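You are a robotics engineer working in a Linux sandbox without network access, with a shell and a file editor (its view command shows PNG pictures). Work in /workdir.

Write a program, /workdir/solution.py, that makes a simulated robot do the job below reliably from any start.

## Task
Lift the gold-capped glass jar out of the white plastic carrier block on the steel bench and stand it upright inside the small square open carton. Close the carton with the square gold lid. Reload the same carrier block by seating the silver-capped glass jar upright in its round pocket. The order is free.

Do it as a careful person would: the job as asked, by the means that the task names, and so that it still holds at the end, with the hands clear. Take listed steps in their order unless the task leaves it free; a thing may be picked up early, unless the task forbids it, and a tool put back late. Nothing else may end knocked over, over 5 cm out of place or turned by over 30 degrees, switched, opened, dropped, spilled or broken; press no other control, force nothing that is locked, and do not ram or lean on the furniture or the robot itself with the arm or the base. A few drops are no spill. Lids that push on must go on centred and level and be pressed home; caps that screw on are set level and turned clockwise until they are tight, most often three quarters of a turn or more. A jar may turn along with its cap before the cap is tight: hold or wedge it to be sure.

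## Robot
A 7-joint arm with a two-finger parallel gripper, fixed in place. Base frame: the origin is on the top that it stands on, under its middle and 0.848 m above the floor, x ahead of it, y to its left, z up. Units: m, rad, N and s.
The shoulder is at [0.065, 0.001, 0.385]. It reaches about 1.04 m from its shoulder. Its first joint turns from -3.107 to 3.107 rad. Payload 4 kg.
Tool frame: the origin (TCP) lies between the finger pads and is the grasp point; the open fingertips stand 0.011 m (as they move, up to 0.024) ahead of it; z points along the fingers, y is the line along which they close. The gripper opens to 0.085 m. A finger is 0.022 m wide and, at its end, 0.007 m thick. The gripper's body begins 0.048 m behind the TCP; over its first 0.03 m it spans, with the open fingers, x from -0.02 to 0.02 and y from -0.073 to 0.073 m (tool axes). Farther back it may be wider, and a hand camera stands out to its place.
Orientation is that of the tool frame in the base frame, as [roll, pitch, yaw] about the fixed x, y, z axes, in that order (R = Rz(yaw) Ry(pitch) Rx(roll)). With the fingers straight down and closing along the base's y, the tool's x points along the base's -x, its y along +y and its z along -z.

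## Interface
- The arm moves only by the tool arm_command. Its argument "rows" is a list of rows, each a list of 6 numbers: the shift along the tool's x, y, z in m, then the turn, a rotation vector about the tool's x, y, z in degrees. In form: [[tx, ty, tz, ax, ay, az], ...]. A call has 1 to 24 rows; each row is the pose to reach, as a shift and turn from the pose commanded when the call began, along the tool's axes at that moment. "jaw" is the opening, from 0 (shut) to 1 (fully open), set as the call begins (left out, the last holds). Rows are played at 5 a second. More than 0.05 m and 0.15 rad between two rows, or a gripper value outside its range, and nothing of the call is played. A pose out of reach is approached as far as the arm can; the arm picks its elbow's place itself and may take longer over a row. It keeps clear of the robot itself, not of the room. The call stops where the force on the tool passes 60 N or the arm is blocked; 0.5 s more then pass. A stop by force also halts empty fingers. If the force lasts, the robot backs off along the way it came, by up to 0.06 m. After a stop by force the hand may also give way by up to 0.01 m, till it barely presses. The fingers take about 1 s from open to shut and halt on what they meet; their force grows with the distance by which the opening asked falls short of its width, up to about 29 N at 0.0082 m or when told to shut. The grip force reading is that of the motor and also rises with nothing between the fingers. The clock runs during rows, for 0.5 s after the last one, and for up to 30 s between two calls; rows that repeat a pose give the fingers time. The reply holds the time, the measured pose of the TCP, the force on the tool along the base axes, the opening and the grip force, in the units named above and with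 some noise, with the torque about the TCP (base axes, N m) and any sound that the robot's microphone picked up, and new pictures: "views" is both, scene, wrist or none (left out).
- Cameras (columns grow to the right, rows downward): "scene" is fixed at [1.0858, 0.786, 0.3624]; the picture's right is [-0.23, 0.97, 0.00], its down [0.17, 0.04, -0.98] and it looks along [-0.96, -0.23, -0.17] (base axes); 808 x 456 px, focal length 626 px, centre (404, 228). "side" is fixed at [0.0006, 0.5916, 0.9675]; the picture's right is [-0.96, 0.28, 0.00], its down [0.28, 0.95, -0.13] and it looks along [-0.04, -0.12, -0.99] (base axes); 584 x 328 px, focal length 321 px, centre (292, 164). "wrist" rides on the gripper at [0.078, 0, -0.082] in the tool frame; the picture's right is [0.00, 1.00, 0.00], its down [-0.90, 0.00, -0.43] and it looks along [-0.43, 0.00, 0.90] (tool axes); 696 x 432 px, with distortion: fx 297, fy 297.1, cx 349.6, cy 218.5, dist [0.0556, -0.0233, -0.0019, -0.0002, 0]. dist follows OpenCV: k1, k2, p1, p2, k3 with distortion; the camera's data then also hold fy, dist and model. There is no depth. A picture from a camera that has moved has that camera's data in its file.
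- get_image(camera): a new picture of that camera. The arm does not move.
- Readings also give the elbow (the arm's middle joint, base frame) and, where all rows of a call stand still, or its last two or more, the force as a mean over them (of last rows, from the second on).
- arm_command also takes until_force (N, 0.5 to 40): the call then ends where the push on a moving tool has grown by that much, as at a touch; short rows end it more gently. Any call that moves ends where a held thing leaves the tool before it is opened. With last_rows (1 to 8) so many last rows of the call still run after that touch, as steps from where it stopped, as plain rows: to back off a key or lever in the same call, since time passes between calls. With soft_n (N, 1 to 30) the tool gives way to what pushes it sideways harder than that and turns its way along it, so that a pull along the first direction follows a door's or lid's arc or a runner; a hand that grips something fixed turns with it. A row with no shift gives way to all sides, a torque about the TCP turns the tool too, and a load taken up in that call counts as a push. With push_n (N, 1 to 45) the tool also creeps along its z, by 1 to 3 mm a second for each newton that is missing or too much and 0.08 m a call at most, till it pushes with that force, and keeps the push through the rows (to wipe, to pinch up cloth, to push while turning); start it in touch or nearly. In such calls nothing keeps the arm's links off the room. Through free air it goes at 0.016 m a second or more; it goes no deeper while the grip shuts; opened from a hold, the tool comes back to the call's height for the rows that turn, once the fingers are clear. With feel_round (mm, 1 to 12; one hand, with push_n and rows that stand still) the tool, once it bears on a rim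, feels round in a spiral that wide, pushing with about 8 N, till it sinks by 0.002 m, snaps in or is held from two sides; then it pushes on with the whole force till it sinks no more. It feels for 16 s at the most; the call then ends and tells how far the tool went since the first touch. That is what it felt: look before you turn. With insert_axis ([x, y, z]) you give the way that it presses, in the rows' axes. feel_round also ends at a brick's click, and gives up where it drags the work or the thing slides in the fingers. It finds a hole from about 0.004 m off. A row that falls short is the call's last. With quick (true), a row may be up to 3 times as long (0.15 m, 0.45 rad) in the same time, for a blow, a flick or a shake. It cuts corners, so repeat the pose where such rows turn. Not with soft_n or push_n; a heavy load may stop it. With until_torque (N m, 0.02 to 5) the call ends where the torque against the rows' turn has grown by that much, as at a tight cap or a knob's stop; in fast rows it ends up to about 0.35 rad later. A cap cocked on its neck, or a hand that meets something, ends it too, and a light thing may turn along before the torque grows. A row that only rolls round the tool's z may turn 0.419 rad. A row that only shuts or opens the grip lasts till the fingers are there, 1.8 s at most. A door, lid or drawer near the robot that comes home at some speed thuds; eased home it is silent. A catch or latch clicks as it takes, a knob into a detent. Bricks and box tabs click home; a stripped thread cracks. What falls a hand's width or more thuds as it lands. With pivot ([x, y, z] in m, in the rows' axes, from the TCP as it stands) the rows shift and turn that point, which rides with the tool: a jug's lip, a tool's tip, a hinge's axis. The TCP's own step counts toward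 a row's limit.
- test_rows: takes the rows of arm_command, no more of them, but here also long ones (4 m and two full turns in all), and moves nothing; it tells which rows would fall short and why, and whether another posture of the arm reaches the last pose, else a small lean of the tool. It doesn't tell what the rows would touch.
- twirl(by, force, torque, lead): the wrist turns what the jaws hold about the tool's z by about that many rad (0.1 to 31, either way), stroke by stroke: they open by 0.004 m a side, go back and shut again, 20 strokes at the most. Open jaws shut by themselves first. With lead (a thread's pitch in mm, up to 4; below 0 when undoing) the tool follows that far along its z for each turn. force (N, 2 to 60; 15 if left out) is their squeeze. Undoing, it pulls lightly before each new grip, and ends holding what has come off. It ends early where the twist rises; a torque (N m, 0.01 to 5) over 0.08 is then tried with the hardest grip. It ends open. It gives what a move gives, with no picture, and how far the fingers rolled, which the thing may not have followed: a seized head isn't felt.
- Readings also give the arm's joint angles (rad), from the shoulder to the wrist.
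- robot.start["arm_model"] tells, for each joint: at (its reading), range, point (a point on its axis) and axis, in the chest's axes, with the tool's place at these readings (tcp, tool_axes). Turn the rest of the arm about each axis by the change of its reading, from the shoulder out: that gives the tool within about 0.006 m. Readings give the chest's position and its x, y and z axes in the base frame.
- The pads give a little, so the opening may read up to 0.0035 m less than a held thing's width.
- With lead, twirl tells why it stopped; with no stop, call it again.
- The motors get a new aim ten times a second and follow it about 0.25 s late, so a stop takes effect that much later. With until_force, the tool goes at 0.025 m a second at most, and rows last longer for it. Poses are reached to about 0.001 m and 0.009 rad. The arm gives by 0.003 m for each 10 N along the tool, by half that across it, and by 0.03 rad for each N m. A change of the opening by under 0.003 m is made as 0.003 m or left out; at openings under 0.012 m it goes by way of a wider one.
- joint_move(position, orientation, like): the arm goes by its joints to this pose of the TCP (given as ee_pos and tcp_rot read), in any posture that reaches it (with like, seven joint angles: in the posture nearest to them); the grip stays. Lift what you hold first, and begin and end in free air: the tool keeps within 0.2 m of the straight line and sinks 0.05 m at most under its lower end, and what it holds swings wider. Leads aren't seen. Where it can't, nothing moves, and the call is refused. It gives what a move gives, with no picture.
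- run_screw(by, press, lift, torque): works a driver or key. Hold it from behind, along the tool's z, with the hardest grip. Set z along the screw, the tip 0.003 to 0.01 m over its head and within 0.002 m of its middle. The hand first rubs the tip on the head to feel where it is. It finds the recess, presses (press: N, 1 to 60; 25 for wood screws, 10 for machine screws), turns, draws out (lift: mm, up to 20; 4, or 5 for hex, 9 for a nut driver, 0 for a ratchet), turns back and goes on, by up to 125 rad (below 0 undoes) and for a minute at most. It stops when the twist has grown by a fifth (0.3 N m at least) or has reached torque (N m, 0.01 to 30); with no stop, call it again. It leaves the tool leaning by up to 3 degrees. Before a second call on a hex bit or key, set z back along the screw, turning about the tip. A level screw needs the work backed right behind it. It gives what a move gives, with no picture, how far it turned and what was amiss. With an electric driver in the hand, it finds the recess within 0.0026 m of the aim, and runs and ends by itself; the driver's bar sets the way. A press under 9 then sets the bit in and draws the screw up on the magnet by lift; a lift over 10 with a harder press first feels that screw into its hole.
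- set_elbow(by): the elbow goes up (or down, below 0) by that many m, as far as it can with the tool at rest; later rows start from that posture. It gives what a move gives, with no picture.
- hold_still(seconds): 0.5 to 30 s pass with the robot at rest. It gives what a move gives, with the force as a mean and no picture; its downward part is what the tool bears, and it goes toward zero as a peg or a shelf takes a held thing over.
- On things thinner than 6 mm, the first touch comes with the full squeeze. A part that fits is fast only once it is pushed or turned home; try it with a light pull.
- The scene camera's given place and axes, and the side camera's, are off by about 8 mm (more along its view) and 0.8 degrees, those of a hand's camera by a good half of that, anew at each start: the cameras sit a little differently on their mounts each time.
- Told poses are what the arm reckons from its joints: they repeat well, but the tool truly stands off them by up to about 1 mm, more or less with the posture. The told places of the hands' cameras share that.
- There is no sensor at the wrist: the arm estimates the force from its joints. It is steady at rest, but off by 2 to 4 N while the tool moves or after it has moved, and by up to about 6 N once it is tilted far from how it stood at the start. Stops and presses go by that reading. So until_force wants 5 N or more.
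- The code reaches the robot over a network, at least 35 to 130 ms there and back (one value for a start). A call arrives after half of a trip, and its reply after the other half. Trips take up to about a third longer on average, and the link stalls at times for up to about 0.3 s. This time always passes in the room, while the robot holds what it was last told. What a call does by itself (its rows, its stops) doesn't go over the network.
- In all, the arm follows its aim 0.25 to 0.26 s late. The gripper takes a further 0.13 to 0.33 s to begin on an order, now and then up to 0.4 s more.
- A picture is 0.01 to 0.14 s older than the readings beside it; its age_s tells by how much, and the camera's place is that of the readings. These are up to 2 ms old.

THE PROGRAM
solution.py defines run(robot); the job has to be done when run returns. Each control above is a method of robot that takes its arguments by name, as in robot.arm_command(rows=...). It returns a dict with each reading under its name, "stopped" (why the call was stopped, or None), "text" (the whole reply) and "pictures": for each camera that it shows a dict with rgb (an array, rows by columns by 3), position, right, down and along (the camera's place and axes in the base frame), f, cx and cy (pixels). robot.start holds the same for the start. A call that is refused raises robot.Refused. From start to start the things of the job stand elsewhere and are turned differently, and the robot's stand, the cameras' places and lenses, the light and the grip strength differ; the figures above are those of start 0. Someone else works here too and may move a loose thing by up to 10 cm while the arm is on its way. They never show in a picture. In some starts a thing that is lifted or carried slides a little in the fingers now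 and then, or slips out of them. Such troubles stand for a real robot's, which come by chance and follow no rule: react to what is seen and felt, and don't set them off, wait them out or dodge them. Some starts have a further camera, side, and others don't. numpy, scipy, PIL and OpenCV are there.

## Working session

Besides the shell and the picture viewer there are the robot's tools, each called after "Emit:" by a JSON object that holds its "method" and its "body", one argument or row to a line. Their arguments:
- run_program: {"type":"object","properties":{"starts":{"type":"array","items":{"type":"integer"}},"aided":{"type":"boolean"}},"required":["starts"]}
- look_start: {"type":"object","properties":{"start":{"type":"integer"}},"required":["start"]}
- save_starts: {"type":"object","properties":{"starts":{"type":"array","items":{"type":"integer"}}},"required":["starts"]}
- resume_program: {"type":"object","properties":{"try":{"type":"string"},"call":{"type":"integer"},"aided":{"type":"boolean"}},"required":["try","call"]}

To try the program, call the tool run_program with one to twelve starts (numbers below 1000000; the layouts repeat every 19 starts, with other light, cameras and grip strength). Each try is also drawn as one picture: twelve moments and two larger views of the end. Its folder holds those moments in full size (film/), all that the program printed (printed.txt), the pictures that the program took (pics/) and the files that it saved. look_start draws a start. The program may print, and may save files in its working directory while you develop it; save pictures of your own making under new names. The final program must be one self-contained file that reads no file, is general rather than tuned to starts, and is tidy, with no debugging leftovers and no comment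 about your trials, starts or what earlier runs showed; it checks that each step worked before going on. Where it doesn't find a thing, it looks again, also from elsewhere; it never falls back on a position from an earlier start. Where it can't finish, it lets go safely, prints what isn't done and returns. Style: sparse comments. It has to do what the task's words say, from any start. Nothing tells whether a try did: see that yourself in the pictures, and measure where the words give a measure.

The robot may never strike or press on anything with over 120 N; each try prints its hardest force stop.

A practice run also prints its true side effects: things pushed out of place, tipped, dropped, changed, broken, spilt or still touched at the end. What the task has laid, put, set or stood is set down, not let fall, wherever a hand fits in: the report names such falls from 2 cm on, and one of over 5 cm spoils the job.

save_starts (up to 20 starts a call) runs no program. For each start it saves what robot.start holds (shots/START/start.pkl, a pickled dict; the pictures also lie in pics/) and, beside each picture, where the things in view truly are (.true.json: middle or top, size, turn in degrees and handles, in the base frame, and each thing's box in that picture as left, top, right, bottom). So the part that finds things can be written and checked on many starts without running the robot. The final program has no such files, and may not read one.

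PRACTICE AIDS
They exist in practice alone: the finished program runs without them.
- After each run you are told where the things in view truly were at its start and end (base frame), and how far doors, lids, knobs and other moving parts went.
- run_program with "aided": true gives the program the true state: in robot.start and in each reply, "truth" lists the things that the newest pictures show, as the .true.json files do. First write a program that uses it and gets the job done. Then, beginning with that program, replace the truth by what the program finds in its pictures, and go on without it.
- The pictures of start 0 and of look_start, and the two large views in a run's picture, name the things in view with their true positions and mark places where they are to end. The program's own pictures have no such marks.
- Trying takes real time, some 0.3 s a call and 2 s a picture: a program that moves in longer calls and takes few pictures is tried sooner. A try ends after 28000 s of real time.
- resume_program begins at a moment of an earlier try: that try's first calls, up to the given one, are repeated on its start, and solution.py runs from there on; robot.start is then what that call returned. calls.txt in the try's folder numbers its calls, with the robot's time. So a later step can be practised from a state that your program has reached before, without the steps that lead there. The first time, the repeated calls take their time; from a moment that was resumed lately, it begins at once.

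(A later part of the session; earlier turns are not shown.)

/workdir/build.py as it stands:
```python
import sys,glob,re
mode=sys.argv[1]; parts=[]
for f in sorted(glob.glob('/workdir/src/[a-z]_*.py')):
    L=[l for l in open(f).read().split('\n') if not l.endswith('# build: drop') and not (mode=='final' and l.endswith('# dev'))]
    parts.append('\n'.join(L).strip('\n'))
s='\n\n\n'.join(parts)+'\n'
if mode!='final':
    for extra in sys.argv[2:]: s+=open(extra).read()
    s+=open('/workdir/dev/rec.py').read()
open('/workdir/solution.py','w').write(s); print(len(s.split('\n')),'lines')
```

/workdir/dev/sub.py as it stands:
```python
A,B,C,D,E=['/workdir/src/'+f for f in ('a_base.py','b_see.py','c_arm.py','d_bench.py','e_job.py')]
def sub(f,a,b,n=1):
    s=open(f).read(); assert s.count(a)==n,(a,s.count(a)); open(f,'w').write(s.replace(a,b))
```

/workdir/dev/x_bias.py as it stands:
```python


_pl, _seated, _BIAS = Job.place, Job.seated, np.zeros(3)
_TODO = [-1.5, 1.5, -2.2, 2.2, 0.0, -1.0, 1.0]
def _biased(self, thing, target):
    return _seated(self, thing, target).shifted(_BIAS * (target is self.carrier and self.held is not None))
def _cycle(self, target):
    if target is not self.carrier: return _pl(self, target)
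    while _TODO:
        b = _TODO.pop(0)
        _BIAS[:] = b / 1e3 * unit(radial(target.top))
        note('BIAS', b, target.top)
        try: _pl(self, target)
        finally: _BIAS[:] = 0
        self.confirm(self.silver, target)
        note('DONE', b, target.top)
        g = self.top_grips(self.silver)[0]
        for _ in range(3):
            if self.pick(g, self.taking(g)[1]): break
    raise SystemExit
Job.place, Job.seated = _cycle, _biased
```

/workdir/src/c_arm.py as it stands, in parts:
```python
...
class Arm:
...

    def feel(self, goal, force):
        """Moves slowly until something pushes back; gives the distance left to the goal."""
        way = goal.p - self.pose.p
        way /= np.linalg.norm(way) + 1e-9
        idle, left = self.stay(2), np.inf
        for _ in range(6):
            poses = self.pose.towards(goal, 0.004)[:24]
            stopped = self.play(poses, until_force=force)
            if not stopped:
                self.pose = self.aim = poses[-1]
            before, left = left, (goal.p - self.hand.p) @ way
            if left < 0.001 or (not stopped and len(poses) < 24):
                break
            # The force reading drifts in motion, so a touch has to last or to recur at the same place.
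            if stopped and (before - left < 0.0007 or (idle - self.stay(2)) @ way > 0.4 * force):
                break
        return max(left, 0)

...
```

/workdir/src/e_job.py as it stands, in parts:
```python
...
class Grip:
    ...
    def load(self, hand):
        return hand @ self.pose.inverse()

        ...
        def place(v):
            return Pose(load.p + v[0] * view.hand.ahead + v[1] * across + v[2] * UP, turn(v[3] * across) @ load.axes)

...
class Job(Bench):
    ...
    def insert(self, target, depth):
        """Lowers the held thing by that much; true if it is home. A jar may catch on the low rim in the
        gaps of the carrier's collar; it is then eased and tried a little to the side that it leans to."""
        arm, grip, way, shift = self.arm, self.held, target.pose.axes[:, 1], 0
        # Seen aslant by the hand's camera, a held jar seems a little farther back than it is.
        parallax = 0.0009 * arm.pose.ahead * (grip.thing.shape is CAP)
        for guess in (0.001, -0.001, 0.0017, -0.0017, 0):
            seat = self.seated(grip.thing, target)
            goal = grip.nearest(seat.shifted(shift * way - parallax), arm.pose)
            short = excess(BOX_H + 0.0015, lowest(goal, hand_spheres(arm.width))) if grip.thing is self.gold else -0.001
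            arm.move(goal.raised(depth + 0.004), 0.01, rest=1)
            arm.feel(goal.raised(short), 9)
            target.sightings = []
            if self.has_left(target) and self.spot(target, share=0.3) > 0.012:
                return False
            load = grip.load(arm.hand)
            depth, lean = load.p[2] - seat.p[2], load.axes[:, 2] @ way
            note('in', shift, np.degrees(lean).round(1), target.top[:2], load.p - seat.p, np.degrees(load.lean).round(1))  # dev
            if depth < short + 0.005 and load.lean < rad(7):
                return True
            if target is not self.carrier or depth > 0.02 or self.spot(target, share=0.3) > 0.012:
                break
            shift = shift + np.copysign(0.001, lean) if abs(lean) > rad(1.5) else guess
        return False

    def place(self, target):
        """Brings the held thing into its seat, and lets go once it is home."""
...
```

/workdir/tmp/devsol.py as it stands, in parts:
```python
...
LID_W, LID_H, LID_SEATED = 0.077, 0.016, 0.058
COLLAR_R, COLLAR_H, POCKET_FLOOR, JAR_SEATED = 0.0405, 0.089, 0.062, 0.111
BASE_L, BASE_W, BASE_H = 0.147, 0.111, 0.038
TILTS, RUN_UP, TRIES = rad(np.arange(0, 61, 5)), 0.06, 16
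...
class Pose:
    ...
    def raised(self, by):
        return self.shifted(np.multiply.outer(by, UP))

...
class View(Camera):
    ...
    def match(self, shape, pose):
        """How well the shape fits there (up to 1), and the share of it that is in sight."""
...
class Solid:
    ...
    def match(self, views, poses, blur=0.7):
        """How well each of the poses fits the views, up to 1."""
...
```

```bash
cd /workdir && for s in 423 407 418 5004; do echo == $s; grep -E "BIAS|DONE|SETBACK|^ *[0-9]+ in " runs/057_start$s/log.txt | sed 's/  */ /g' | cut -c1-90; done
```

```text
== 423
 81 in 0 0.1 [-0.0193 0.7628] [-0.0004 -0.0012 0.0135] 0.1
102 BIAS -1.5 [0.0236 0.5002 0.089 ]
117 in 0 10.3 [0.024 0.501] [0.0002 0.0018 0.0085] 10.4
125 in 0.001 9.9 [0.023 0.4945] [-0.0002 0.0018 0.0084] 10.0
133 in 0.002 22.1 [0.0212 0.4867] [0. 0.0039 0.0025] 22.7
137 in 0.003 -0.0 [0.0196 0.4816] [-0.0005 0.0033 0.002 ] 0.1
148 DONE -1.5 [0.0174 0.4886 0.089 ]
161 BIAS 1.5 [0.0174 0.4886 0.089 ]
169 in 0 0.1 [0.0177 0.4893] [ 0.0002 -0.0012 0.0001] 0.1
176 DONE 1.5 [0.0173 0.4893 0.089 ]
189 BIAS -2.2 [0.0173 0.4893 0.089 ]
199 in 0 -0.0 [0.0173 0.4895] [ 0.0003 -0. 0.0109] 0.1
203 in 0.001 -0.1 [0.0171 0.4891] [-0.0003 -0.002 -0.0004] 0.1
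210 DONE -2.2 [0.0167 0.4859 0.089 ]
223 BIAS 2.2 [0.0167 0.4859 0.089 ]
231 in 0 -0.1 [0.0166 0.4859] [ 0.0006 -0.0011 0. ] 0.1
238 DONE 2.2 [0.0159 0.4858 0.089 ]
251 BIAS 0.0 [0.0159 0.4858 0.089 ]
261 in 0 -5.2 [0.016 0.4873] [ 0.0004 -0.0007 0.0103] 5.3
265 in -0.001 -0.2 [0.0162 0.4854] [ 0.0001 -0.0002 -0.0003] 0.3
270 DONE 0.0 [0.0151 0.4863 0.089 ]
283 SETBACK it slipped out of the fingers
334 SETBACK the silver-capped jar is not home
464 BIAS -1.0 [0.0149 0.4862 0.089 ]
476 in 0 -0.0 [0.0126 0.4858] [ 0.0005 -0.0006 -0.0004] 0.1
483 DONE -1.0 [0.0126 0.4852 0.089 ]
496 BIAS 1.0 [0.0126 0.4852 0.089 ]
504 in 0 -0.1 [0.0127 0.4858] [ 0.0003 -0.0009 -0.0008] 0.1
511 DONE 1.0 [0.0122 0.4866 0.089 ]
== 407
 83 in 0 0.0 [0.0381 0.8724] [ 0.0005 -0.0012 0.0134] 0.1
104 BIAS -1.5 [0.0258 0.5528 0.089 ]
117 in 0 8.6 [0.0267 0.5496] [0.0002 0.0044 0.0115] 8.7
129 in 0.001 16.4 [0.0247 0.5362] [0.0005 0.0021 0.0055] 16.7
152 in 0 1.7 [0.0207 0.5273] [0.0004 0.0015 0.005 ] 1.7
157 SETBACK the silver-capped jar did not go home
220 BIAS 1.5 [0.0186 0.5136 0.089 ]
237 in 0 -0.1 [0.0205 0.5141] [-0.0002 -0.001 0.0004] 0.1
242 DONE 1.5 [0.0195 0.5141 0.089 ]
255 BIAS -2.2 [0.0195 0.5141 0.089 ]
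269 in 0 -8.0 [0.0202 0.5149] [-0.0003 0.0015 0.0077] 8.1
273 in -0.001 -8.3 [0.0198 0.5086] [-0.0002 0.0066 0.0064] 8.4
281 in -0.002 -14.0 [0.0197 0.5057] [0.0001 0.0019 0.0044] 14.4
285 in -0.003 0.1 [0.0204 0.4974] [0.0003 0.0022 0.0004] 0.3
294 DONE -2.2 [0.0211 0.4979 0.089 ]
307 BIAS 2.2 [0.0211 0.4979 0.089 ]
317 in 0 -6.5 [0.0215 0.498 ] [-0.0002 -0.0013 0.0117] 6.5
321 in -0.001 12.2 [0.0209 0.5033] [0.0012 0.0056 0.0049] 12.3
325 in 0.0 2.2 [0.0212 0.5033] [0.0001 0.0002 0.0023] 2.2
333 DONE 2.2 [0.0209 0.5019 0.089 ]
346 BIAS 0.0 [0.0209 0.5019 0.089 ]
354 in 0 0.1 [0.0213 0.5023] [0. 0. 0.0002] 0.1
361 DONE 0.0 [0.0209 0.5019 0.089 ]
374 BIAS -1.0 [0.0209 0.5019 0.089 ]
382 in 0 -0.1 [0.0214 0.5025] [-0.0003 -0.0002 -0. ] 0.2
389 DONE -1.0 [0.0208 0.5018 0.089 ]
402 BIAS 1.0 [0.0208 0.5018 0.089 ]
418 in 0 5.8 [0.0215 0.5026] [ 0.0007 -0.001 0.0026] 5.8
425 DONE 1.0 [0.0213 0.5056 0.089 ]
== 418
 84 in 0 0.0 [0.0165 0.7444] [-0.0002 -0.0009 0.0137] 0.2
106 BIAS -1.5 [0.0252 0.4999 0.089 ]
117 in 0 -0.0 [0.0279 0.5 ] [ 0.0001 -0.0001 0. ] 0.0
125 DONE -1.5 [0.0278 0.4986 0.089 ]
138 BIAS 1.5 [0.0278 0.4986 0.089 ]
146 in 0 -0.0 [0.028 0.4991] [-0. -0.0013 -0.0004] 0.0
154 DONE 1.5 [0.0278 0.4992 0.089 ]
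167 BIAS -2.2 [0.0278 0.4992 0.089 ]
175 in 0 0.2 [0.0283 0.4994] [-0.0001 -0. 0.0001] 0.2
183 DONE -2.2 [0.028 0.4979 0.089 ]
196 BIAS 2.2 [0.028 0.4979 0.089 ]
206 in 0 -0.0 [0.0281 0.4986] [-0.0001 -0.0005 0.0103] 0.0
210 in 0.001 0.1 [0.0272 0.5017] [-0.0002 0.0004 0.0002] 0.1
218 DONE 2.2 [0.0261 0.5048 0.089 ]
231 BIAS 0.0 [0.0261 0.5048 0.089 ]
239 in 0 -0.1 [0.0267 0.5053] [ 0.0004 -0.0005 -0.0002] 0.3
247 DONE 0.0 [0.0264 0.5045 0.089 ]
260 BIAS -1.0 [0.0264 0.5045 0.089 ]
268 in 0 -0.1 [0.0268 0.5051] [-0.0005 -0.0003 0.0001] 0.1
276 DONE -1.0 [0.0266 0.5046 0.089 ]
289 BIAS 1.0 [0.0266 0.5046 0.089 ]
297 in 0 -1.0 [0.0269 0.5053] [-0.0004 -0.0007 0.0007] 1.1
305 DONE 1.0 [0.0262 0.5056 0.089 ]
== 5004
 81 in 0 0.1 [0.0069 0.6359] [ 0.0002 -0.0003 0.0151] 0.4
103 BIAS -1.5 [0.0241 0.4513 0.089 ]
110 SETBACK the arm did not get there
176 BIAS 1.5 [0.0241 0.4513 0.089 ]
187 in 0 0.1 [0.0243 0.452 ] [-0.0003 -0.0014 0.0003] 0.1
195 DONE 1.5 [0.0239 0.4525 0.089 ]
208 BIAS -2.2 [0.0239 0.4525 0.089 ]
216 in 0 -0.2 [0.0237 0.4528] [ 0.0001 -0.0002 0.0001] 0.2
224 DONE -2.2 [0.0239 0.4518 0.089 ]
237 BIAS 2.2 [0.0239 0.4518 0.089 ]
247 in 0 0.3 [0.0235 0.4523] [-0. -0.0011 0.0107] 0.3
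259 in 0.001 -13.3 [0.0232 0.4538] [ 0.0003 -0.0013 0.0035] 13.4
274 in 0 0.1 [0.0233 0.4644] [ 0. -0.0022 0.0092] 0.1
280 in 0.001 -6.4 [0.0235 0.4671] [-0.0002 0.0023 0.0105] 6.4
285 in 0.0 0.5 [0.0241 0.473 ] [-0.0003 -0.0021 0.01 ] 0.5
291 in 0.0017 -0.2 [0.024 0.4733] [ 0.0001 -0.0017 0.0096] 0.2
299 in -0.0017 -7.5 [0.0264 0.4841] [-0.0004 -0.0035 0.0055] 7.5
312 in 0 -1.0 [0.026 0.4842] [-0.0006 -0.003 0.0073] 1.0
318 in 0.001 -22.2 [0.0299 0.4995] [0.0002 0.0056 0.0007] 22.8
322 SETBACK the arm did not get there
326 SETBACK the arm did not get there
395 BIAS 0.0 [0.0299 0.4995 0.089 ]
405 in 0 0.1 [0.0327 0.4937] [ 0.0002 -0.0011 0. ] 0.1
413 DONE 0.0 [0.0329 0.4928 0.089 ]
427 BIAS -1.0 [0.0329 0.4928 0.089 ]
439 in 0 10.5 [0.0327 0.4933] [0.0002 0.0059 0.0056] 10.6
447 in 0.001 9.2 [0.033 0.4902] [-0.0006 0.0034 0.0052] 9.2
453 in 0.002 -0.6 [0.0322 0.4869] [0.0006 0.0006 0.0023] 0.6
461 DONE -1.0 [0.0321 0.4854 0.089 ]
475 SETBACK it slipped out of the fingers
480 SETBACK the arm was stopped on its way
563 in 0 0.1 [0.0072 0.6359] [-0.0006 -0.0001 -0.0004] 0.1
```

```bash
cd /workdir && python3 - <<'EOF'
import pickle, numpy as np
np.set_printoptions(precision=4,suppress=True,linewidth=200)
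for run,rngs in (('057_start423',[(110,117),(194,203),(256,262)]),('057_start418',[(200,207)]),('057_start407',[(311,317)])):
    s,c=pickle.load(open(f'runs/{run}/calls.pkl','rb'))
    for a,b in rngs:
        print(run,a)
        for i in range(a-1,b):
            n,k,o=c[i]
            t={x['name']:x for x in o.get('truth',[])}
            p=t.get('jar puck',{}).get('centre'); j=t.get('silver-capped cream jar',{})
            print(' ',i+1,len(k.get('rows',[])),k.get('until_force',''),'S' if o.get('stopped') else ' ',o['ee_pos'],o['force'],o.get('mean force',''),o['moment'],p,j.get('centre'),j.get('tilt'))
s,c=pickle.load(open('runs/057_start423/calls.pkl','rb')); print(c[111][2]['text'][:900])
EOF
awk '$1>=103 && $1<=111' runs/057_start5004/log.txt | cut -c1-210;  awk '$1>=475 && $1<=481' runs/057_start5004/log.txt | cut -c1-260
```

```text
057_start423 110
  110 2    [0.0242, 0.4996, 0.1466] [0.7, 0.8, 0.7]  [-0.16, 0.12, 0.07] [0.025, 0.5, 0.044] [0.025, 0.499, 0.114] 0
  111 2    [0.0242, 0.4997, 0.1468] [0.7, 0.8, 0.7] [0.75, 0.73, 0.74] [-0.16, 0.12, 0.06] [0.025, 0.5, 0.044] [0.025, 0.499, 0.114] 0
  112 8 9 S [0.0254, 0.5018, 0.1254] [-0.7, 3.1, 1.5]  [-0.18, -0.15, -0.19] [0.025, 0.499, 0.044] [0.025, 0.499, 0.093] 7
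  113 2    [0.0246, 0.5007, 0.1255] [1.2, 3.3, 1.4] [0.28, 3.33, 0.79] [-0.01, -0.07, -0.17] [0.025, 0.498, 0.044] [0.024, 0.498, 0.093] 7
  114 3 9 S [0.0247, 0.5005, 0.124] [1.1, 2.7, 0.0]  [0.01, 0.12, -0.17] [0.024, 0.497, 0.044] [0.024, 0.498, 0.092] 8
  115 2    [0.0244, 0.5, 0.1244] [1.9, 3.9, 1.7] [2.04, 3.29, 1.15] [-0.11, 0.16, -0.08] [0.024, 0.497, 0.044] [0.024, 0.497, 0.092] 8
  116 3 9 S [0.0248, 0.499, 0.1233] [0.7, 0.8, 0.9]  [-0.07, 0.08, 0.06] [0.024, 0.494, 0.044] [0.024, 0.495, 0.091] 12
  117 2    [0.0245, 0.4989, 0.1228] [0.4, 0.6, 1.1] [0.65, 0.81, 0.84] [-0.01, -0.01, 0.2] [0.024, 0.494, 0.044] [0.024, 0.495, 0.091] 12
057_start423 194
  194 2    [0.0177, 0.4878, 0.1463] [-0.5, 0.1, -0.5]  [-0.22, -0.04, 0.22] [0.018, 0.489, 0.044] [0.018, 0.487, 0.114] 0
  195 2    [0.0177, 0.488, 0.1466] [-0.4, 0.1, -0.4] [-0.47, 0.17, -0.47] [-0.23, -0.04, 0.21] [0.018, 0.489, 0.044] [0.018, 0.487, 0.114] 0
  196 9 9 S [0.018, 0.4892, 0.1259] [2.0, 3.2, 1.8]  [-0.24, 0.12, 0.12] [0.018, 0.488, 0.044] [0.018, 0.488, 0.094] 0
  197 2    [0.0178, 0.4891, 0.1259] [2.9, 3.7, 1.7] [2.61, 3.64, 1.77] [-0.2, 0.06, 0.12] [0.018, 0.488, 0.044] [0.018, 0.488, 0.094] 0
  198 3 9 S [0.0179, 0.4889, 0.1263] [0.4, 2.3, 0.4]  [0.0, -0.09, 0.07] [0.018, 0.488, 0.044] [0.018, 0.488, 0.094] 0
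  199 2    [0.0176, 0.4886, 0.1263] [2.3, 3.0, 1.6] [1.69, 2.82, 1.32] [-0.02, 0.0, 0.11] [0.018, 0.488, 0.044] [0.018, 0.487, 0.094] 1
  200 2    [0.0164, 0.4857, 0.1293] [3.8, 2.0, 1.6]  [-0.24, 0.39, 0.1] [0.017, 0.486, 0.044] [0.017, 0.484, 0.097] 1
  201 2    [0.0164, 0.4858, 0.1292] [3.6, 1.6, 1.4] [3.73, 1.78, 1.41] [-0.19, 0.39, 0.09] [0.017, 0.486, 0.044] [0.017, 0.484, 0.097] 1
  202 4 9   [0.0169, 0.4863, 0.115] [1.4, 3.1, 2.6]  [-0.03, 0.02, 0.26] [0.017, 0.485, 0.044] [0.017, 0.485, 0.083] 1
  203 2    [0.0169, 0.4862, 0.115] [1.5, 3.3, 2.4] [1.41, 3.22, 2.52] [-0.03, 0.03, 0.27] [0.017, 0.485, 0.044] [0.017, 0.485, 0.083] 1
057_start423 256
  256 2    [0.0155, 0.4877, 0.1468] [1.4, 0.3, 0.2]  [-0.27, -0.08, 0.02] [0.017, 0.486, 0.044] [0.016, 0.487, 0.114] 0
  257 2    [0.0154, 0.4876, 0.1468] [1.4, 0.2, 0.3] [1.38, 0.3, 0.2] [-0.26, -0.07, 0.01] [0.017, 0.486, 0.044] [0.016, 0.487, 0.114] 0
  258 9 9 S [0.0164, 0.4887, 0.126] [0.3, 2.4, 0.8]  [-0.05, -0.24, -0.07] [0.017, 0.486, 0.044] [0.017, 0.486, 0.094] 4
  259 2    [0.0164, 0.4886, 0.1261] [0.6, 3.0, 0.9] [0.38, 2.83, 0.86] [-0.02, -0.24, -0.06] [0.017, 0.486, 0.044] [0.017, 0.486, 0.094] 4
  260 3 9 S [0.0165, 0.4877, 0.1254] [2.5, 1.3, 0.8]  [-0.07, 0.22, -0.05] [0.017, 0.485, 0.044] [0.017, 0.485, 0.093] 4
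  261 2    [0.0159, 0.4878, 0.126] [3.1, 1.7, 0.2] [2.85, 1.62, 0.35] [-0.18, 0.02, -0.03] [0.017, 0.485, 0.044] [0.017, 0.485, 0.093] 4
  262 5    [0.0144, 0.4863, 0.1306] [0.8, 1.6, -1.3]  [-0.31, -0.03, -0.11] [0.016, 0.485, 0.044] [0.014, 0.486, 0.098] 1
057_start418 200
  200 2    [0.0277, 0.5009, 0.1545] [0.4, -0.8, -0.8] [0.29, -0.78, -0.67] [0.03, 0.02, -0.07] [0.028, 0.498, 0.044] [0.027, 0.501, 0.121] 0
  201 2    [0.0278, 0.4997, 0.1464] [1.8, 0.1, -0.7]  [0.01, 0.49, -0.28] [0.028, 0.498, 0.044] [0.028, 0.499, 0.113] 0
  202 2    [0.0277, 0.4999, 0.1466] [1.8, 0.2, -1.0] [1.83, 0.2, -0.76] [0.0, 0.48, -0.27] [0.028, 0.498, 0.044] [0.028, 0.5, 0.113] 0
  203 8 9 S [0.0277, 0.4998, 0.126] [0.6, 1.7, 0.7]  [-0.11, 0.08, -0.06] [0.028, 0.5, 0.044] [0.028, 0.499, 0.093] 0
  204 2    [0.0275, 0.5005, 0.1267] [1.0, -1.2, 1.5] [0.89, -0.45, 1.26] [-0.05, 0.16, -0.1] [0.028, 0.5, 0.044] [0.028, 0.5, 0.094] 0
  205 3 9 S [0.0274, 0.5009, 0.1256] [1.2, 0.4, -0.1]  [-0.01, 0.41, -0.27] [0.027, 0.501, 0.044] [0.027, 0.501, 0.093] 1
  206 2    [0.0275, 0.5006, 0.1258] [1.3, 0.5, 0.1] [1.11, 0.48, -0.02] [0.01, 0.43, -0.27] [0.027, 0.501, 0.044] [0.027, 0.5, 0.093] 1
  207 2    [0.0269, 0.5031, 0.1303] [1.0, -2.4, 0.0]  [-0.13, 0.11, -0.31] [0.027, 0.501, 0.044] [0.027, 0.503, 0.097] 1
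057_start407 311
  311 2    [0.0211, 0.5005, 0.1536] [-0.2, -1.3, -1.0] [-0.24, -1.23, -0.97] [0.43, -0.05, 0.28] [0.022, 0.498, 0.044] [0.022, 0.5, 0.121] 0
  312 2    [0.0214, 0.4998, 0.1461] [-0.5, -0.3, -0.1]  [0.27, -0.16, 0.15] [0.022, 0.498, 0.044] [0.022, 0.5, 0.114] 0
  313 2    [0.0214, 0.4999, 0.1461] [-0.4, -0.1, 0.0] [-0.45, -0.14, -0.07] [0.25, -0.15, 0.15] [0.022, 0.498, 0.044] [0.022, 0.5, 0.114] 0
  314 8 9 S [0.0207, 0.4998, 0.1251] [-1.1, -1.9, -0.9]  [0.51, -0.29, 0.17] [0.022, 0.5, 0.044] [0.022, 0.5, 0.093] 0
  315 2    [0.0216, 0.5004, 0.1258] [-2.2, -3.0, -0.6] [-1.46, -2.29, -0.93] [0.5, -0.41, 0.11] [0.022, 0.5, 0.044] [0.022, 0.5, 0.093] 0
  316 3 9 S [0.0211, 0.5, 0.125] [-0.6, -1.9, -1.1]  [0.56, -0.06, 0.26] [0.022, 0.503, 0.044] [0.022, 0.502, 0.093] 6
  317 2    [0.0214, 0.4998, 0.1257] [-0.5, -2.2, -1.8] [-0.61, -1.99, -1.51] [0.57, -0.09, 0.22] [0.022, 0.503, 0.044] [0.022, 0.502, 0.094] 6
time_s: 174.6
ee_pos: [0.0254, 0.5018, 0.1254]
tcp_rot: [-3.138, -0.009, 1.567]
force: [-0.7, 3.1, 1.5]
moment: [-0.18, -0.15, -0.19]
width: 0.0558
gripper_force: 19.0
joint angles: [1.592, 0.801, -0.07, 1.656, 0.077, 0.677, -0.133]
elbow: [0.0591, 0.302, 0.6778]
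joints allow a turn about the tool's z of: [2.094, -4.014]
chest position: [-0.0, -0.0001, 0.3847]
chest axes: [[1.0, 0.0, 0.0], [0.0, 1.0, 0.0], [0.0, 0.0, 1.0]]
stopped in row 8: the force on the tool changed by as much as was asked; the commanded pose now lies on the row's line, as far along as the tool got
103   play [0.2098 0.4915 0.0729] [-0.4956 -0.5935  0.4   ] [0.4, 0.0, -3.3] 0.0559 19.4 
103 BIAS -1.5 [0.0241 0.4513 0.089 ]
103 travel False [0.05 0.  ] 0.0
104   play [0.2098 0.4915 0.1229] [-0.0956 -0.1935  0.3   ] [0.6, 0.2, -3.3] 0.0559 19.9 
106   declined [0.0247 0.41   0.2365] [ 1.58  0.46 -0.11  1.88  0.07  0.8  -0.15]
107   STOP stopped in row 6: the arm was blocked (arm near the robot's body); the commanded pose is now the measured one [0.0368 0.419  0.2295] [1.2, 0.6, -2.8] 
107   play [0.0247 0.41   0.2365] [12.0748  9.0189 -7.    ] [1.2, 0.6, -2.8] 0.0559 19.8 
108   STOP stopped in row 1: the arm was blocked (arm near the robot's body); the commanded pose is now the measured one [0.037  0.4191 0.2293] [-0.4, -0.1, -1.0] 
108   play [0.0247 0.41   0.2365] [12.2748  9.1189 -7.2   ] [-0.4, -0.1, -1.0] 0.0559 20.3 
109   STOP stopped in row 1: the arm was blocked (arm near the robot's body); the commanded pose is now the measured one [0.0365 0.4188 0.2294] [-0.6, -0.3, -1.4] 
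109   play [0.0247 0.41   0.2365] [11.7748  8.8189 -7.1   ] [-0.6, -0.3, -1.4] 0.0559 19.4 
110   STOP stopped in row 1: the arm was blocked (arm near the robot's body); the commanded pose is now the measured one [0.036  0.4185 0.2293] [0.3, 1.3, -1.6] 
110   play [0.0247 0.41   0.2365] [11.2748  8.5189 -7.2   ] [0.3, 1.3, -1.6] 0.0559 19.9 
110 SETBACK the arm did not get there
111   play [0.036  0.4185 0.2593] [-0.2 -0.5  0.2] [-0.2, 0.7, -3.1] 0.0559 20.5 
111 rest 0.23 [0.1666 0.5648 0.049 ] 0.0
111 travel False [0.   0.04] 0.0
475   STOP stopped in row 4: the held thing left the tool; the commanded pose is now the measured one [0.0323 0.4855 0.1549] [-0.1, 1.1, -1.7] 
475 SETBACK it slipped out of the fingers
476   jaw 0.085 0.0852 0.0
477   play [0.0323 0.4855 0.1849] [-0.1 -0.5  0.4] [0.2, 2.0, -0.4] 0.0852 0.1 
478   STOP stopped in row 10: the arm was blocked (arm near the robot's body); the commanded pose is now the measured one [0.0328 0.4849 0.4235] [0.4, 0.0, -1.0] 
478   play [0.0323 0.4855 0.47  ] [  0.5  -0.6 -46.5] [0.4, 0.0, -1.0] 0.0852 0.1 
479   STOP the arm was blocked (arm near the robot's body); the commanded pose is now the measured one [0.0327 0.485  0.4219] [0.1, 0.0, 0.2] 
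480   STOP the arm was blocked (arm near the robot's body); the commanded pose is now the measured one [0.0327 0.485  0.422 ] [0.2, 0.0, 0.2] 
480 SETBACK the arm was stopped on its way
481   STOP stopped in row 1: the arm was blocked (arm near the robot's body); the commanded pose is now the measured one [0.0327 0.485  0.422 ] [0.5, 0.4, -0.6] 
481   play [0.0327 0.485  0.452 ] [  0.   0. -30.] [0.5, 0.4, -0.6] 0.0852 0.0 
```

```bash
cd /workdir && python3 - <<'EOF'
import glob,re
rows=[]
for f in sorted(glob.glob('runs/0[45]*/log.txt')):
    L=open(f).read().split('\n'); stops=[]
    for l in L:
        m=re.match(r'\s*(\d+)\s+STOP stopped in row \d+: the force.*?\[\s*(\S+)\s+(\S+)\s+(\S+)\s*\]',l)
        if m: stops.append((int(m[1]),float(m[4])))
        m=re.match(r'\s*(\d+) in (\S+) (\S+) \[.*?\] \[\s*(\S+)\s+(\S+)\s+(\S+)\s*\]',l)
        if m:
            n=int(m[1]); z=[s for k,s in stops if n-k<14 and s>0.105]; stops=[]
            if z and max(z)>0.119: rows.append((f[5:-8],n,m[2],m[3],float(m[6]),z))
ok=[r for r in rows if r[4]<0.004]
print(len(rows),len(ok))
for r in ok: print(r)
EOF
```

```text
45 11
('054_start407', 136, '-0.0015', '3.5', 0.0004, [0.1239])
('054_start418', 124, '0.001', '0.0', 0.0003, [0.1259])
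('054_start423', 116, '0.0', '0.0', 0.0002, [0.1261, 0.125])
('055_start423', 116, '0.0', '0.0', 0.0002, [0.1261, 0.125])
('056_start423', 116, '0.0', '0.0', 0.0002, [0.1261, 0.125])
('056_start423', 575, '0.0', '-8.0', 0.0035, [0.1257, 0.1229])
('057_start407', 237, '0', '-0.1', 0.0004, [0.1275, 0.1262])
('057_start407', 418, '0', '5.8', 0.0026, [0.1259, 0.1251, 0.1238, 0.123])
('057_start423', 133, '0.002', '22.1', 0.0025, [0.1222, 0.1163, 0.1162])
('057_start5004', 259, '0.001', '-13.3', 0.0035, [0.1262, 0.1254, 0.1226, 0.1205, 0.1201])
('057_start5004', 318, '0.001', '-22.2', 0.0007, [0.123, 0.1224])
```

```bash
cd /workdir/dev && python3 - <<'EOF'
from sub import *
sub(C, '''    def feel(self, goal, force):
        """Moves slowly until something pushes back; gives the distance left to the goal."""''',
'''    def feel(self, goal, force, snag=np.inf):
        """Moves slowly until something pushes back; gives the distance left to the goal.
        snag is a distance from the goal at which a touch is likely."""''')
sub(C, '''            if left < 0.001 or (not stopped and len(poses) < 24):
                break
            # The force reading drifts in motion, so a touch has to last or to recur at the same place.
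''', '''            if left < 0.001 or (abs(left - snag) < 0.003 if stopped else len(poses) < 24):
                break
            # The force reading drifts in motion, so any other touch has to last or to recur at the same place.
''')
sub(E, '''            arm.feel(goal.raised(short), 9)
''', '''            arm.feel(goal.raised(short), 9, LOW_RIM - short if target is self.carrier else np.inf)
''')
sub(A, '''COLLAR_R, COLLAR_H, POCKET_FLOOR, JAR_SEATED = 0.0405, 0.089, 0.062, 0.111
''', '''COLLAR_R, COLLAR_H, POCKET_FLOOR, LOW_RIM, JAR_SEATED = 0.0405, 0.089, 0.062, 0.011, 0.111
''')
EOF
cd .. && python3 build.py dev dev/x_bias.py; python3 - <<'EOF'
import pickle, numpy as np
np.set_printoptions(precision=3,suppress=True,linewidth=200)
for st in (5004,423,407):
    s,c=pickle.load(open(f'/workdir/runs/057_start{st}/calls.pkl','rb'))
    print(st,s['ee_pos'],s['joint angles'],s['chest position'],{k:v['position'] for k,v in s['pictures'].items()})
s,c=pickle.load(open('/workdir/runs/057_start5004/calls.pkl','rb'))
for i in list(range(103,111))+list(range(476,486)):
    n,k,o=c[i]; print(i+1,n,o.get('refused','')[:200],o.get('ee_pos'),o.get('joint angles'),o.get('elbow'),(o.get('stopped') or '')[:70])
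EOF
```

```text
1693 lines
5004 [-0.1342, 0.4401, 0.3425] [1.656, 0.515, -0.522, 1.456, 0.262, 1.239, 0.934] [0.0003, -0.0001, 0.3848] {'scene': array([0.721, 0.85 , 0.358]), 'wrist': array([-0.21 ,  0.441,  0.426]), 'side': array([-0.012,  0.441,  0.973])}
423 [-0.2085, 0.4204, 0.3343] [1.742, 0.6, -0.679, 1.401, 0.38, 1.272, 0.695] [-0.0, -0.0001, 0.3847] {'scene': array([1.468, 0.399, 0.711]), 'wrist': array([-0.286,  0.421,  0.418]), 'side': array([0.029, 0.62 , 0.979])}
407 [0.1317, 0.4409, 0.3302] [1.319, 0.401, -0.127, 1.609, 0.058, 1.134, 1.682] [-0.0001, -0.0001, 0.3848] {'scene': array([0.636, 1.231, 0.324]), 'wrist': array([0.054, 0.44 , 0.413]), 'side': array([-0.112,  0.58 ,  0.978])}
104 arm_command  [0.2097, 0.4913, 0.1232] [1.279, 0.826, 0.01, 1.604, -0.009, 0.717, -0.035] [0.1541, 0.294, 0.6698] 
105 joint_move  [0.1061, 0.4676, 0.188] [1.429, 0.637, -0.047, 1.737, 0.021, 0.761, -0.084] [0.1, 0.2471, 0.7231] 
106 joint_move it found no way there; nothing moved None None None 
107 arm_command  [0.0368, 0.419, 0.2295] [1.555, 0.482, -0.096, 1.864, 0.063, 0.794, -0.141] [0.0689, 0.1941, 0.7579] stopped in row 6: the arm was blocked (arm near the robot's body); the
108 arm_command  [0.037, 0.4191, 0.2293] [1.553, 0.482, -0.096, 1.864, 0.063, 0.794, -0.141] [0.0689, 0.1941, 0.7579] stopped in row 1: the arm was blocked (arm near the robot's body); the
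109 arm_command  [0.0365, 0.4188, 0.2294] [1.553, 0.482, -0.098, 1.864, 0.063, 0.794, -0.143] [0.0689, 0.1941, 0.7579] stopped in row 1: the arm was blocked (arm near the robot's body); the
110 arm_command  [0.036, 0.4185, 0.2293] [1.553, 0.482, -0.099, 1.866, 0.065, 0.794, -0.145] [0.0689, 0.1941, 0.7579] stopped in row 1: the arm was blocked (arm near the robot's body); the
111 arm_command  [0.0358, 0.418, 0.2595] [1.546, 0.431, -0.108, 1.827, 0.059, 0.881, -0.141] [0.0699, 0.175, 0.7671] 
477 arm_command  [0.0322, 0.485, 0.1853] [1.578, 0.674, -0.077, 1.672, 0.068, 0.799, -0.108] [0.0642, 0.2623, 0.714] 
478 arm_command  [0.0328, 0.4849, 0.4235] [1.548, 0.428, -0.126, 1.258, 0.054, 1.454, -0.093] [0.0691, 0.1739, 0.768] stopped in row 10: the arm was blocked (arm near the robot's body); th
479 joint_move  [0.0327, 0.485, 0.4219] [1.548, 0.429, -0.126, 1.26, 0.054, 1.452, -0.093] [0.0691, 0.1739, 0.768] the arm was blocked (arm near the robot's body); the commanded pose is
480 joint_move  [0.0327, 0.485, 0.422] [1.548, 0.429, -0.126, 1.26, 0.054, 1.452, -0.093] [0.0691, 0.1739, 0.768] the arm was blocked (arm near the robot's body); the commanded pose is
481 arm_command  [0.0327, 0.485, 0.422] [1.548, 0.429, -0.126, 1.26, 0.054, 1.452, -0.093] [0.0701, 0.1741, 0.768] stopped in row 1: the arm was blocked (arm near the robot's body); the
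482 arm_command  [0.0327, 0.485, 0.4219] [1.546, 0.429, -0.127, 1.262, 0.054, 1.452, -0.093] [0.0701, 0.1741, 0.768] stopped in row 1: the arm was blocked (arm near the robot's body); the
483 joint_move  [0.0363, 0.4773, 0.4142] [1.386, 0.419, -0.428, 1.344, 0.241, 1.393, -0.337] [0.097, 0.1651, 0.7699] 
484 joint_move  [0.0324, 0.4775, 0.4184] [1.232, 0.41, -0.731, 1.426, 0.44, 1.333, -0.597] [0.1211, 0.1519, 0.772] 
485 joint_move  [0.02, 0.4835, 0.4365] [1.096, 0.386, -0.986, 1.51, 0.599, 1.258, -0.826] [0.138, 0.1332, 0.7771] 
486 joint_move  [-0.0029, 0.4908, 0.4696] [0.939, 0.37, -1.281, 1.59, 0.787, 1.194, -1.075] [0.155, 0.1119, 0.7792] 
```

Emit:
{"method": "run_program", "body": {
  "starts": [423,407,5004],
  "aided": true
}}

```text
start 423: the program ran to its end; ended at 535 s after 359 calls; force stops 0; side effects: stock jar/cap is still touched; picture: runs/058_start423/film.png
truly, at the start (base frame, m): gold-capped cream jar middle [0.025, 0.5, 0.083], turned -90.0 degrees; gift box top [-0.018, 0.762, 0.003], turned 155.0 degrees; carton lid middle [0.209, 0.721, 0.008], turned -112.0 degrees; jar carton middle [-0.018, 0.762, 0.027], turned 155.0 degrees; silver-capped cream jar middle [0.21, 0.54, 0.021], turned -90.0 degrees; puck top [0.025, 0.5, 0.062], turned -90.0 degrees; jar cap middle [0.025, 0.5, 0.1], turned -90.0 degrees; jar puck middle [0.025, 0.5, 0.044], turned -90.0 degrees
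truly, at the end (base frame, m): gift box top [-0.018, 0.762, 0.003], turned 155.0 degrees; carton lid middle [0.209, 0.721, 0.008], turned -112.0 degrees; jar carton middle [-0.018, 0.762, 0.027], turned 155.0 degrees; silver-capped cream jar middle [0.02, 0.473, 0.123], turned -66.0 degrees; puck top [0.02, 0.473, 0.062], turned -88.0 degrees; jar cap middle [0.02, 0.473, 0.141], turned -66.0 degrees; jar puck middle [0.02, 0.473, 0.044], turned -88.0 degrees; check scale tare button middle [0.179, 0.29, 0.019], slid to -0.0 (shut 0.0, open 0.002); jar cap middle [-0.019, 0.762, 0.042], turned -84.0 degrees; check scale middle [0.265, 0.345, 0.009], turned -90.0 degrees; outfeed start button middle [0.205, 0.18, 0.068], slid to -0.0 (shut 0.0, open 0.003); inner plug middle [0.364, 0.543, 0.007], turned -90.0 degrees; inner plug middle [0.364, 0.607, 0.007], turned -90.0 degrees; capper button middle [0.29, 0.185, 0.068], slid to -0.0 (shut 0.0, open 0.003); outfeed stop button middle [0.205, 0.12, 0.068], slid to -0.0 (shut 0.0, open 0.003); inner plug middle [0.364, 0.672, 0.007], turned -90.0 degrees
truly, parts that move: press lever turns from 0 (shut) to 90 (open) degrees: -0 at the start, -0 to -0 on the way, -0 at the end; press ram slides from 0 (shut) to 56 (open) mm: -0 at the start, -0 to -0 on the way, -0 at the end; check scale tare button slides from 0 (shut) to 2 (open) mm: -0 at the start, -0 to -0 on the way, -0 at the end; outfeed start button slides from 0 (shut) to 3 (open) mm: -0 at the start, -0 to -0 on the way, -0 at the end; capper button slides from 0 (shut) to 3 (open) mm: -0 at the start, -0 to -0 on the way, -0 at the end; outfeed stop button slides from 0 (shut) to 3 (open) mm: -0 at the start, -0 to -0 on the way, -0 at the end; counter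 reset button slides from 0 (shut) to 3 (open) mm: -0 at the start, -0 to -0 on the way, -0 at the end; gripper lift switch turns from 0 (shut) to 90 (open) degrees: 0 at the start, 0 to 0 on the way, 0 at the end

start 407: the program ran to its end; ended at 679 s after 436 calls; force stops 0; side effects: puck a1 was pushed out of place; stock jar/cap is still touched; picture: runs/058_start407/film.png
truly, at the start (base frame, m): gold-capped cream jar middle [0.025, 0.55, 0.083], turned -90.0 degrees; gift box top [0.04, 0.872, 0.003], turned 63.0 degrees; carton lid middle [0.19, 0.883, 0.008], turned 22.0 degrees; jar carton middle [0.04, 0.872, 0.027], turned 63.0 degrees; silver-capped cream jar middle [0.21, 0.59, 0.021], turned -90.0 degrees; puck top [0.025, 0.55, 0.062], turned -90.0 degrees; jar cap middle [0.025, 0.55, 0.1], turned -90.0 degrees; check scale tare button middle [0.179, 0.34, 0.019], slid to -0.0 (shut 0.0, open 0.002); jar cap middle [0.21, 0.59, 0.038], turned -90.0 degrees; jar puck middle [0.025, 0.55, 0.044], turned -90.0 degrees; outfeed start button middle [0.205, 0.23, 0.068], slid to -0.0 (shut 0.0, open 0.003); check scale middle [0.265, 0.395, 0.009], turned -90.0 degrees; press ram middle [0.46, 0.41, 0.185], slid to -0.0 (shut 0.0, open 0.056); capper button middle [0.29, 0.235, 0.068], slid to -0.0 (shut 0.0, open 0.003); outfeed stop button middle [0.205, 0.17, 0.068], slid to -0.0 (shut 0.0, open 0.003); counter reset button middle [0.29, 0.175, 0.068], slid to -0.0 (shut 0.0, open 0.003)
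truly, at the end (base frame, m): gift box top [0.04, 0.872, 0.003], turned 63.0 degrees; carton lid middle [0.19, 0.883, 0.008], turned 22.0 degrees; jar carton middle [0.04, 0.872, 0.027], turned 63.0 degrees; silver-capped cream jar middle [0.009, 0.603, 0.122], turned -23.0 degrees; puck top [0.008, 0.602, 0.062], turned -87.0 degrees; jar cap middle [0.009, 0.603, 0.14], turned -23.0 degrees; jar puck middle [0.008, 0.602, 0.044], turned -87.0 degrees; packing drawer middle [0.052, 0.57, -0.11], slid to 0.0 (shut 0.0, open 0.34); jar cap middle [0.038, 0.875, 0.042], turned -87.0 degrees; check scale tare button middle [0.179, 0.34, 0.019], slid to -0.0 (shut 0.0, open 0.002); check scale middle [0.265, 0.395, 0.009], turned -90.0 degrees; inner plug middle [0.364, 0.593, 0.007], turned -90.0 degrees; inner plug middle [0.364, 0.657, 0.007], turned -90.0 degrees; inner plug middle [0.364, 0.722, 0.007], turned -90.0 degrees; inner plug middle [0.364, 0.786, 0.007], turned -90.0 degrees; closure tray middle [0.4, 0.69, 0.006], turned -90.0 degrees
truly, parts that move: check scale tare button slides from 0 (shut) to 2 (open) mm: -0 at the start, -0 to -0 on the way, -0 at the end; outfeed start button slides from 0 (shut) to 3 (open) mm: -0 at the start, -0 to -0 on the way, -0 at the end; press ram slides from 0 (shut) to 56 (open) mm: -0 at the start, -0 to -0 on the way, -0 at the end; capper button slides from 0 (shut) to 3 (open) mm: -0 at the start, -0 to -0 on the way, -0 at the end; outfeed stop button slides from 0 (shut) to 3 (open) mm: -0 at the start, -0 to -0 on the way, -0 at the end; counter reset button slides from 0 (shut) to 3 (open) mm: -0 at the start, -0 to -0 on the way, -0 at the end; packing drawer slides from 0 (shut) to 340 (open) mm: 0 at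 the start, 0 to 0 on the way, 0 at the end; seals drawer slides from 0 (shut) to 340 (open) mm: 0 at the start, 0 to 0 on the way, 0 at the end

start 5004: the program ran to its end; ended at 1022 s after 633 calls; force stops 0; side effects: stock jar/cap is still touched; picture: runs/058_start5004/film.png
truly, at the start (base frame, m): gold-capped cream jar middle [0.025, 0.45, 0.083], turned -90.0 degrees; gift box top [0.041, 0.582, 0.003], turned -74.0 degrees; carton lid middle [0.147, 0.715, 0.008], turned 57.0 degrees; jar carton middle [0.041, 0.582, 0.027], turned -74.0 degrees; silver-capped cream jar middle [0.21, 0.49, 0.021], turned -90.0 degrees; puck top [0.025, 0.45, 0.062], turned -90.0 degrees; jar cap middle [0.025, 0.45, 0.1], turned -90.0 degrees; jar puck middle [0.025, 0.45, 0.044], turned -90.0 degrees
truly, at the end (base frame, m): gold-capped cream jar middle [0.039, 0.583, 0.024], turned -83.0 degrees; gift box top [0.041, 0.582, 0.003], turned -74.0 degrees; carton lid middle [0.147, 0.715, 0.008], turned 57.0 degrees; jar carton middle [0.041, 0.582, 0.027], turned -74.0 degrees; silver-capped cream jar middle [0.019, 0.46, 0.122], turned -79.0 degrees; puck top [0.02, 0.46, 0.062], turned -86.0 degrees; jar cap middle [0.019, 0.46, 0.14], turned -79.0 degrees; jar puck middle [0.02, 0.46, 0.044], turned -86.0 degrees; jar cap middle [0.039, 0.583, 0.042], turned -83.0 degrees; packing drawer middle [0.052, 0.47, -0.11], slid to 0.0 (shut 0.0, open 0.34); check scale tare button middle [0.179, 0.24, 0.019], slid to -0.0 (shut 0.0, open 0.002); check scale middle [0.265, 0.295, 0.009], turned -90.0 degrees; inner plug middle [0.364, 0.493, 0.007], turned -90.0 degrees; inner plug middle [0.364, 0.557, 0.007], turned -90.0 degrees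; outfeed start button middle [0.205, 0.13, 0.068], slid to -0.0 (shut 0.0, open 0.003); inner plug middle [0.364, 0.622, 0.007], turned -90.0 degrees
truly, parts that move: packing drawer slides from 0 (shut) to 340 (open) mm: 0 at the start, 0 to 0 on the way, 0 at the end; check scale tare button slides from 0 (shut) to 2 (open) mm: -0 at the start, -0 to -0 on the way, -0 at the end; outfeed start button slides from 0 (shut) to 3 (open) mm: -0 at the start, -0 to -0 on the way, -0 at the end; capper button slides from 0 (shut) to 3 (open) mm: -0 at the start, -0 to -0 on the way, -0 at the end; outfeed stop button slides from 0 (shut) to 3 (open) mm: -0 at the start, -0 to -0 on the way, -0 at the end; counter reset button slides from 0 (shut) to 3 (open) mm: -0 at the start, -0 to -0 on the way, -0 at the end; press ram slides from 0 (shut) to 56 (open) mm: -0 at the start, -0 to -0 on the way, -0 at the end
```

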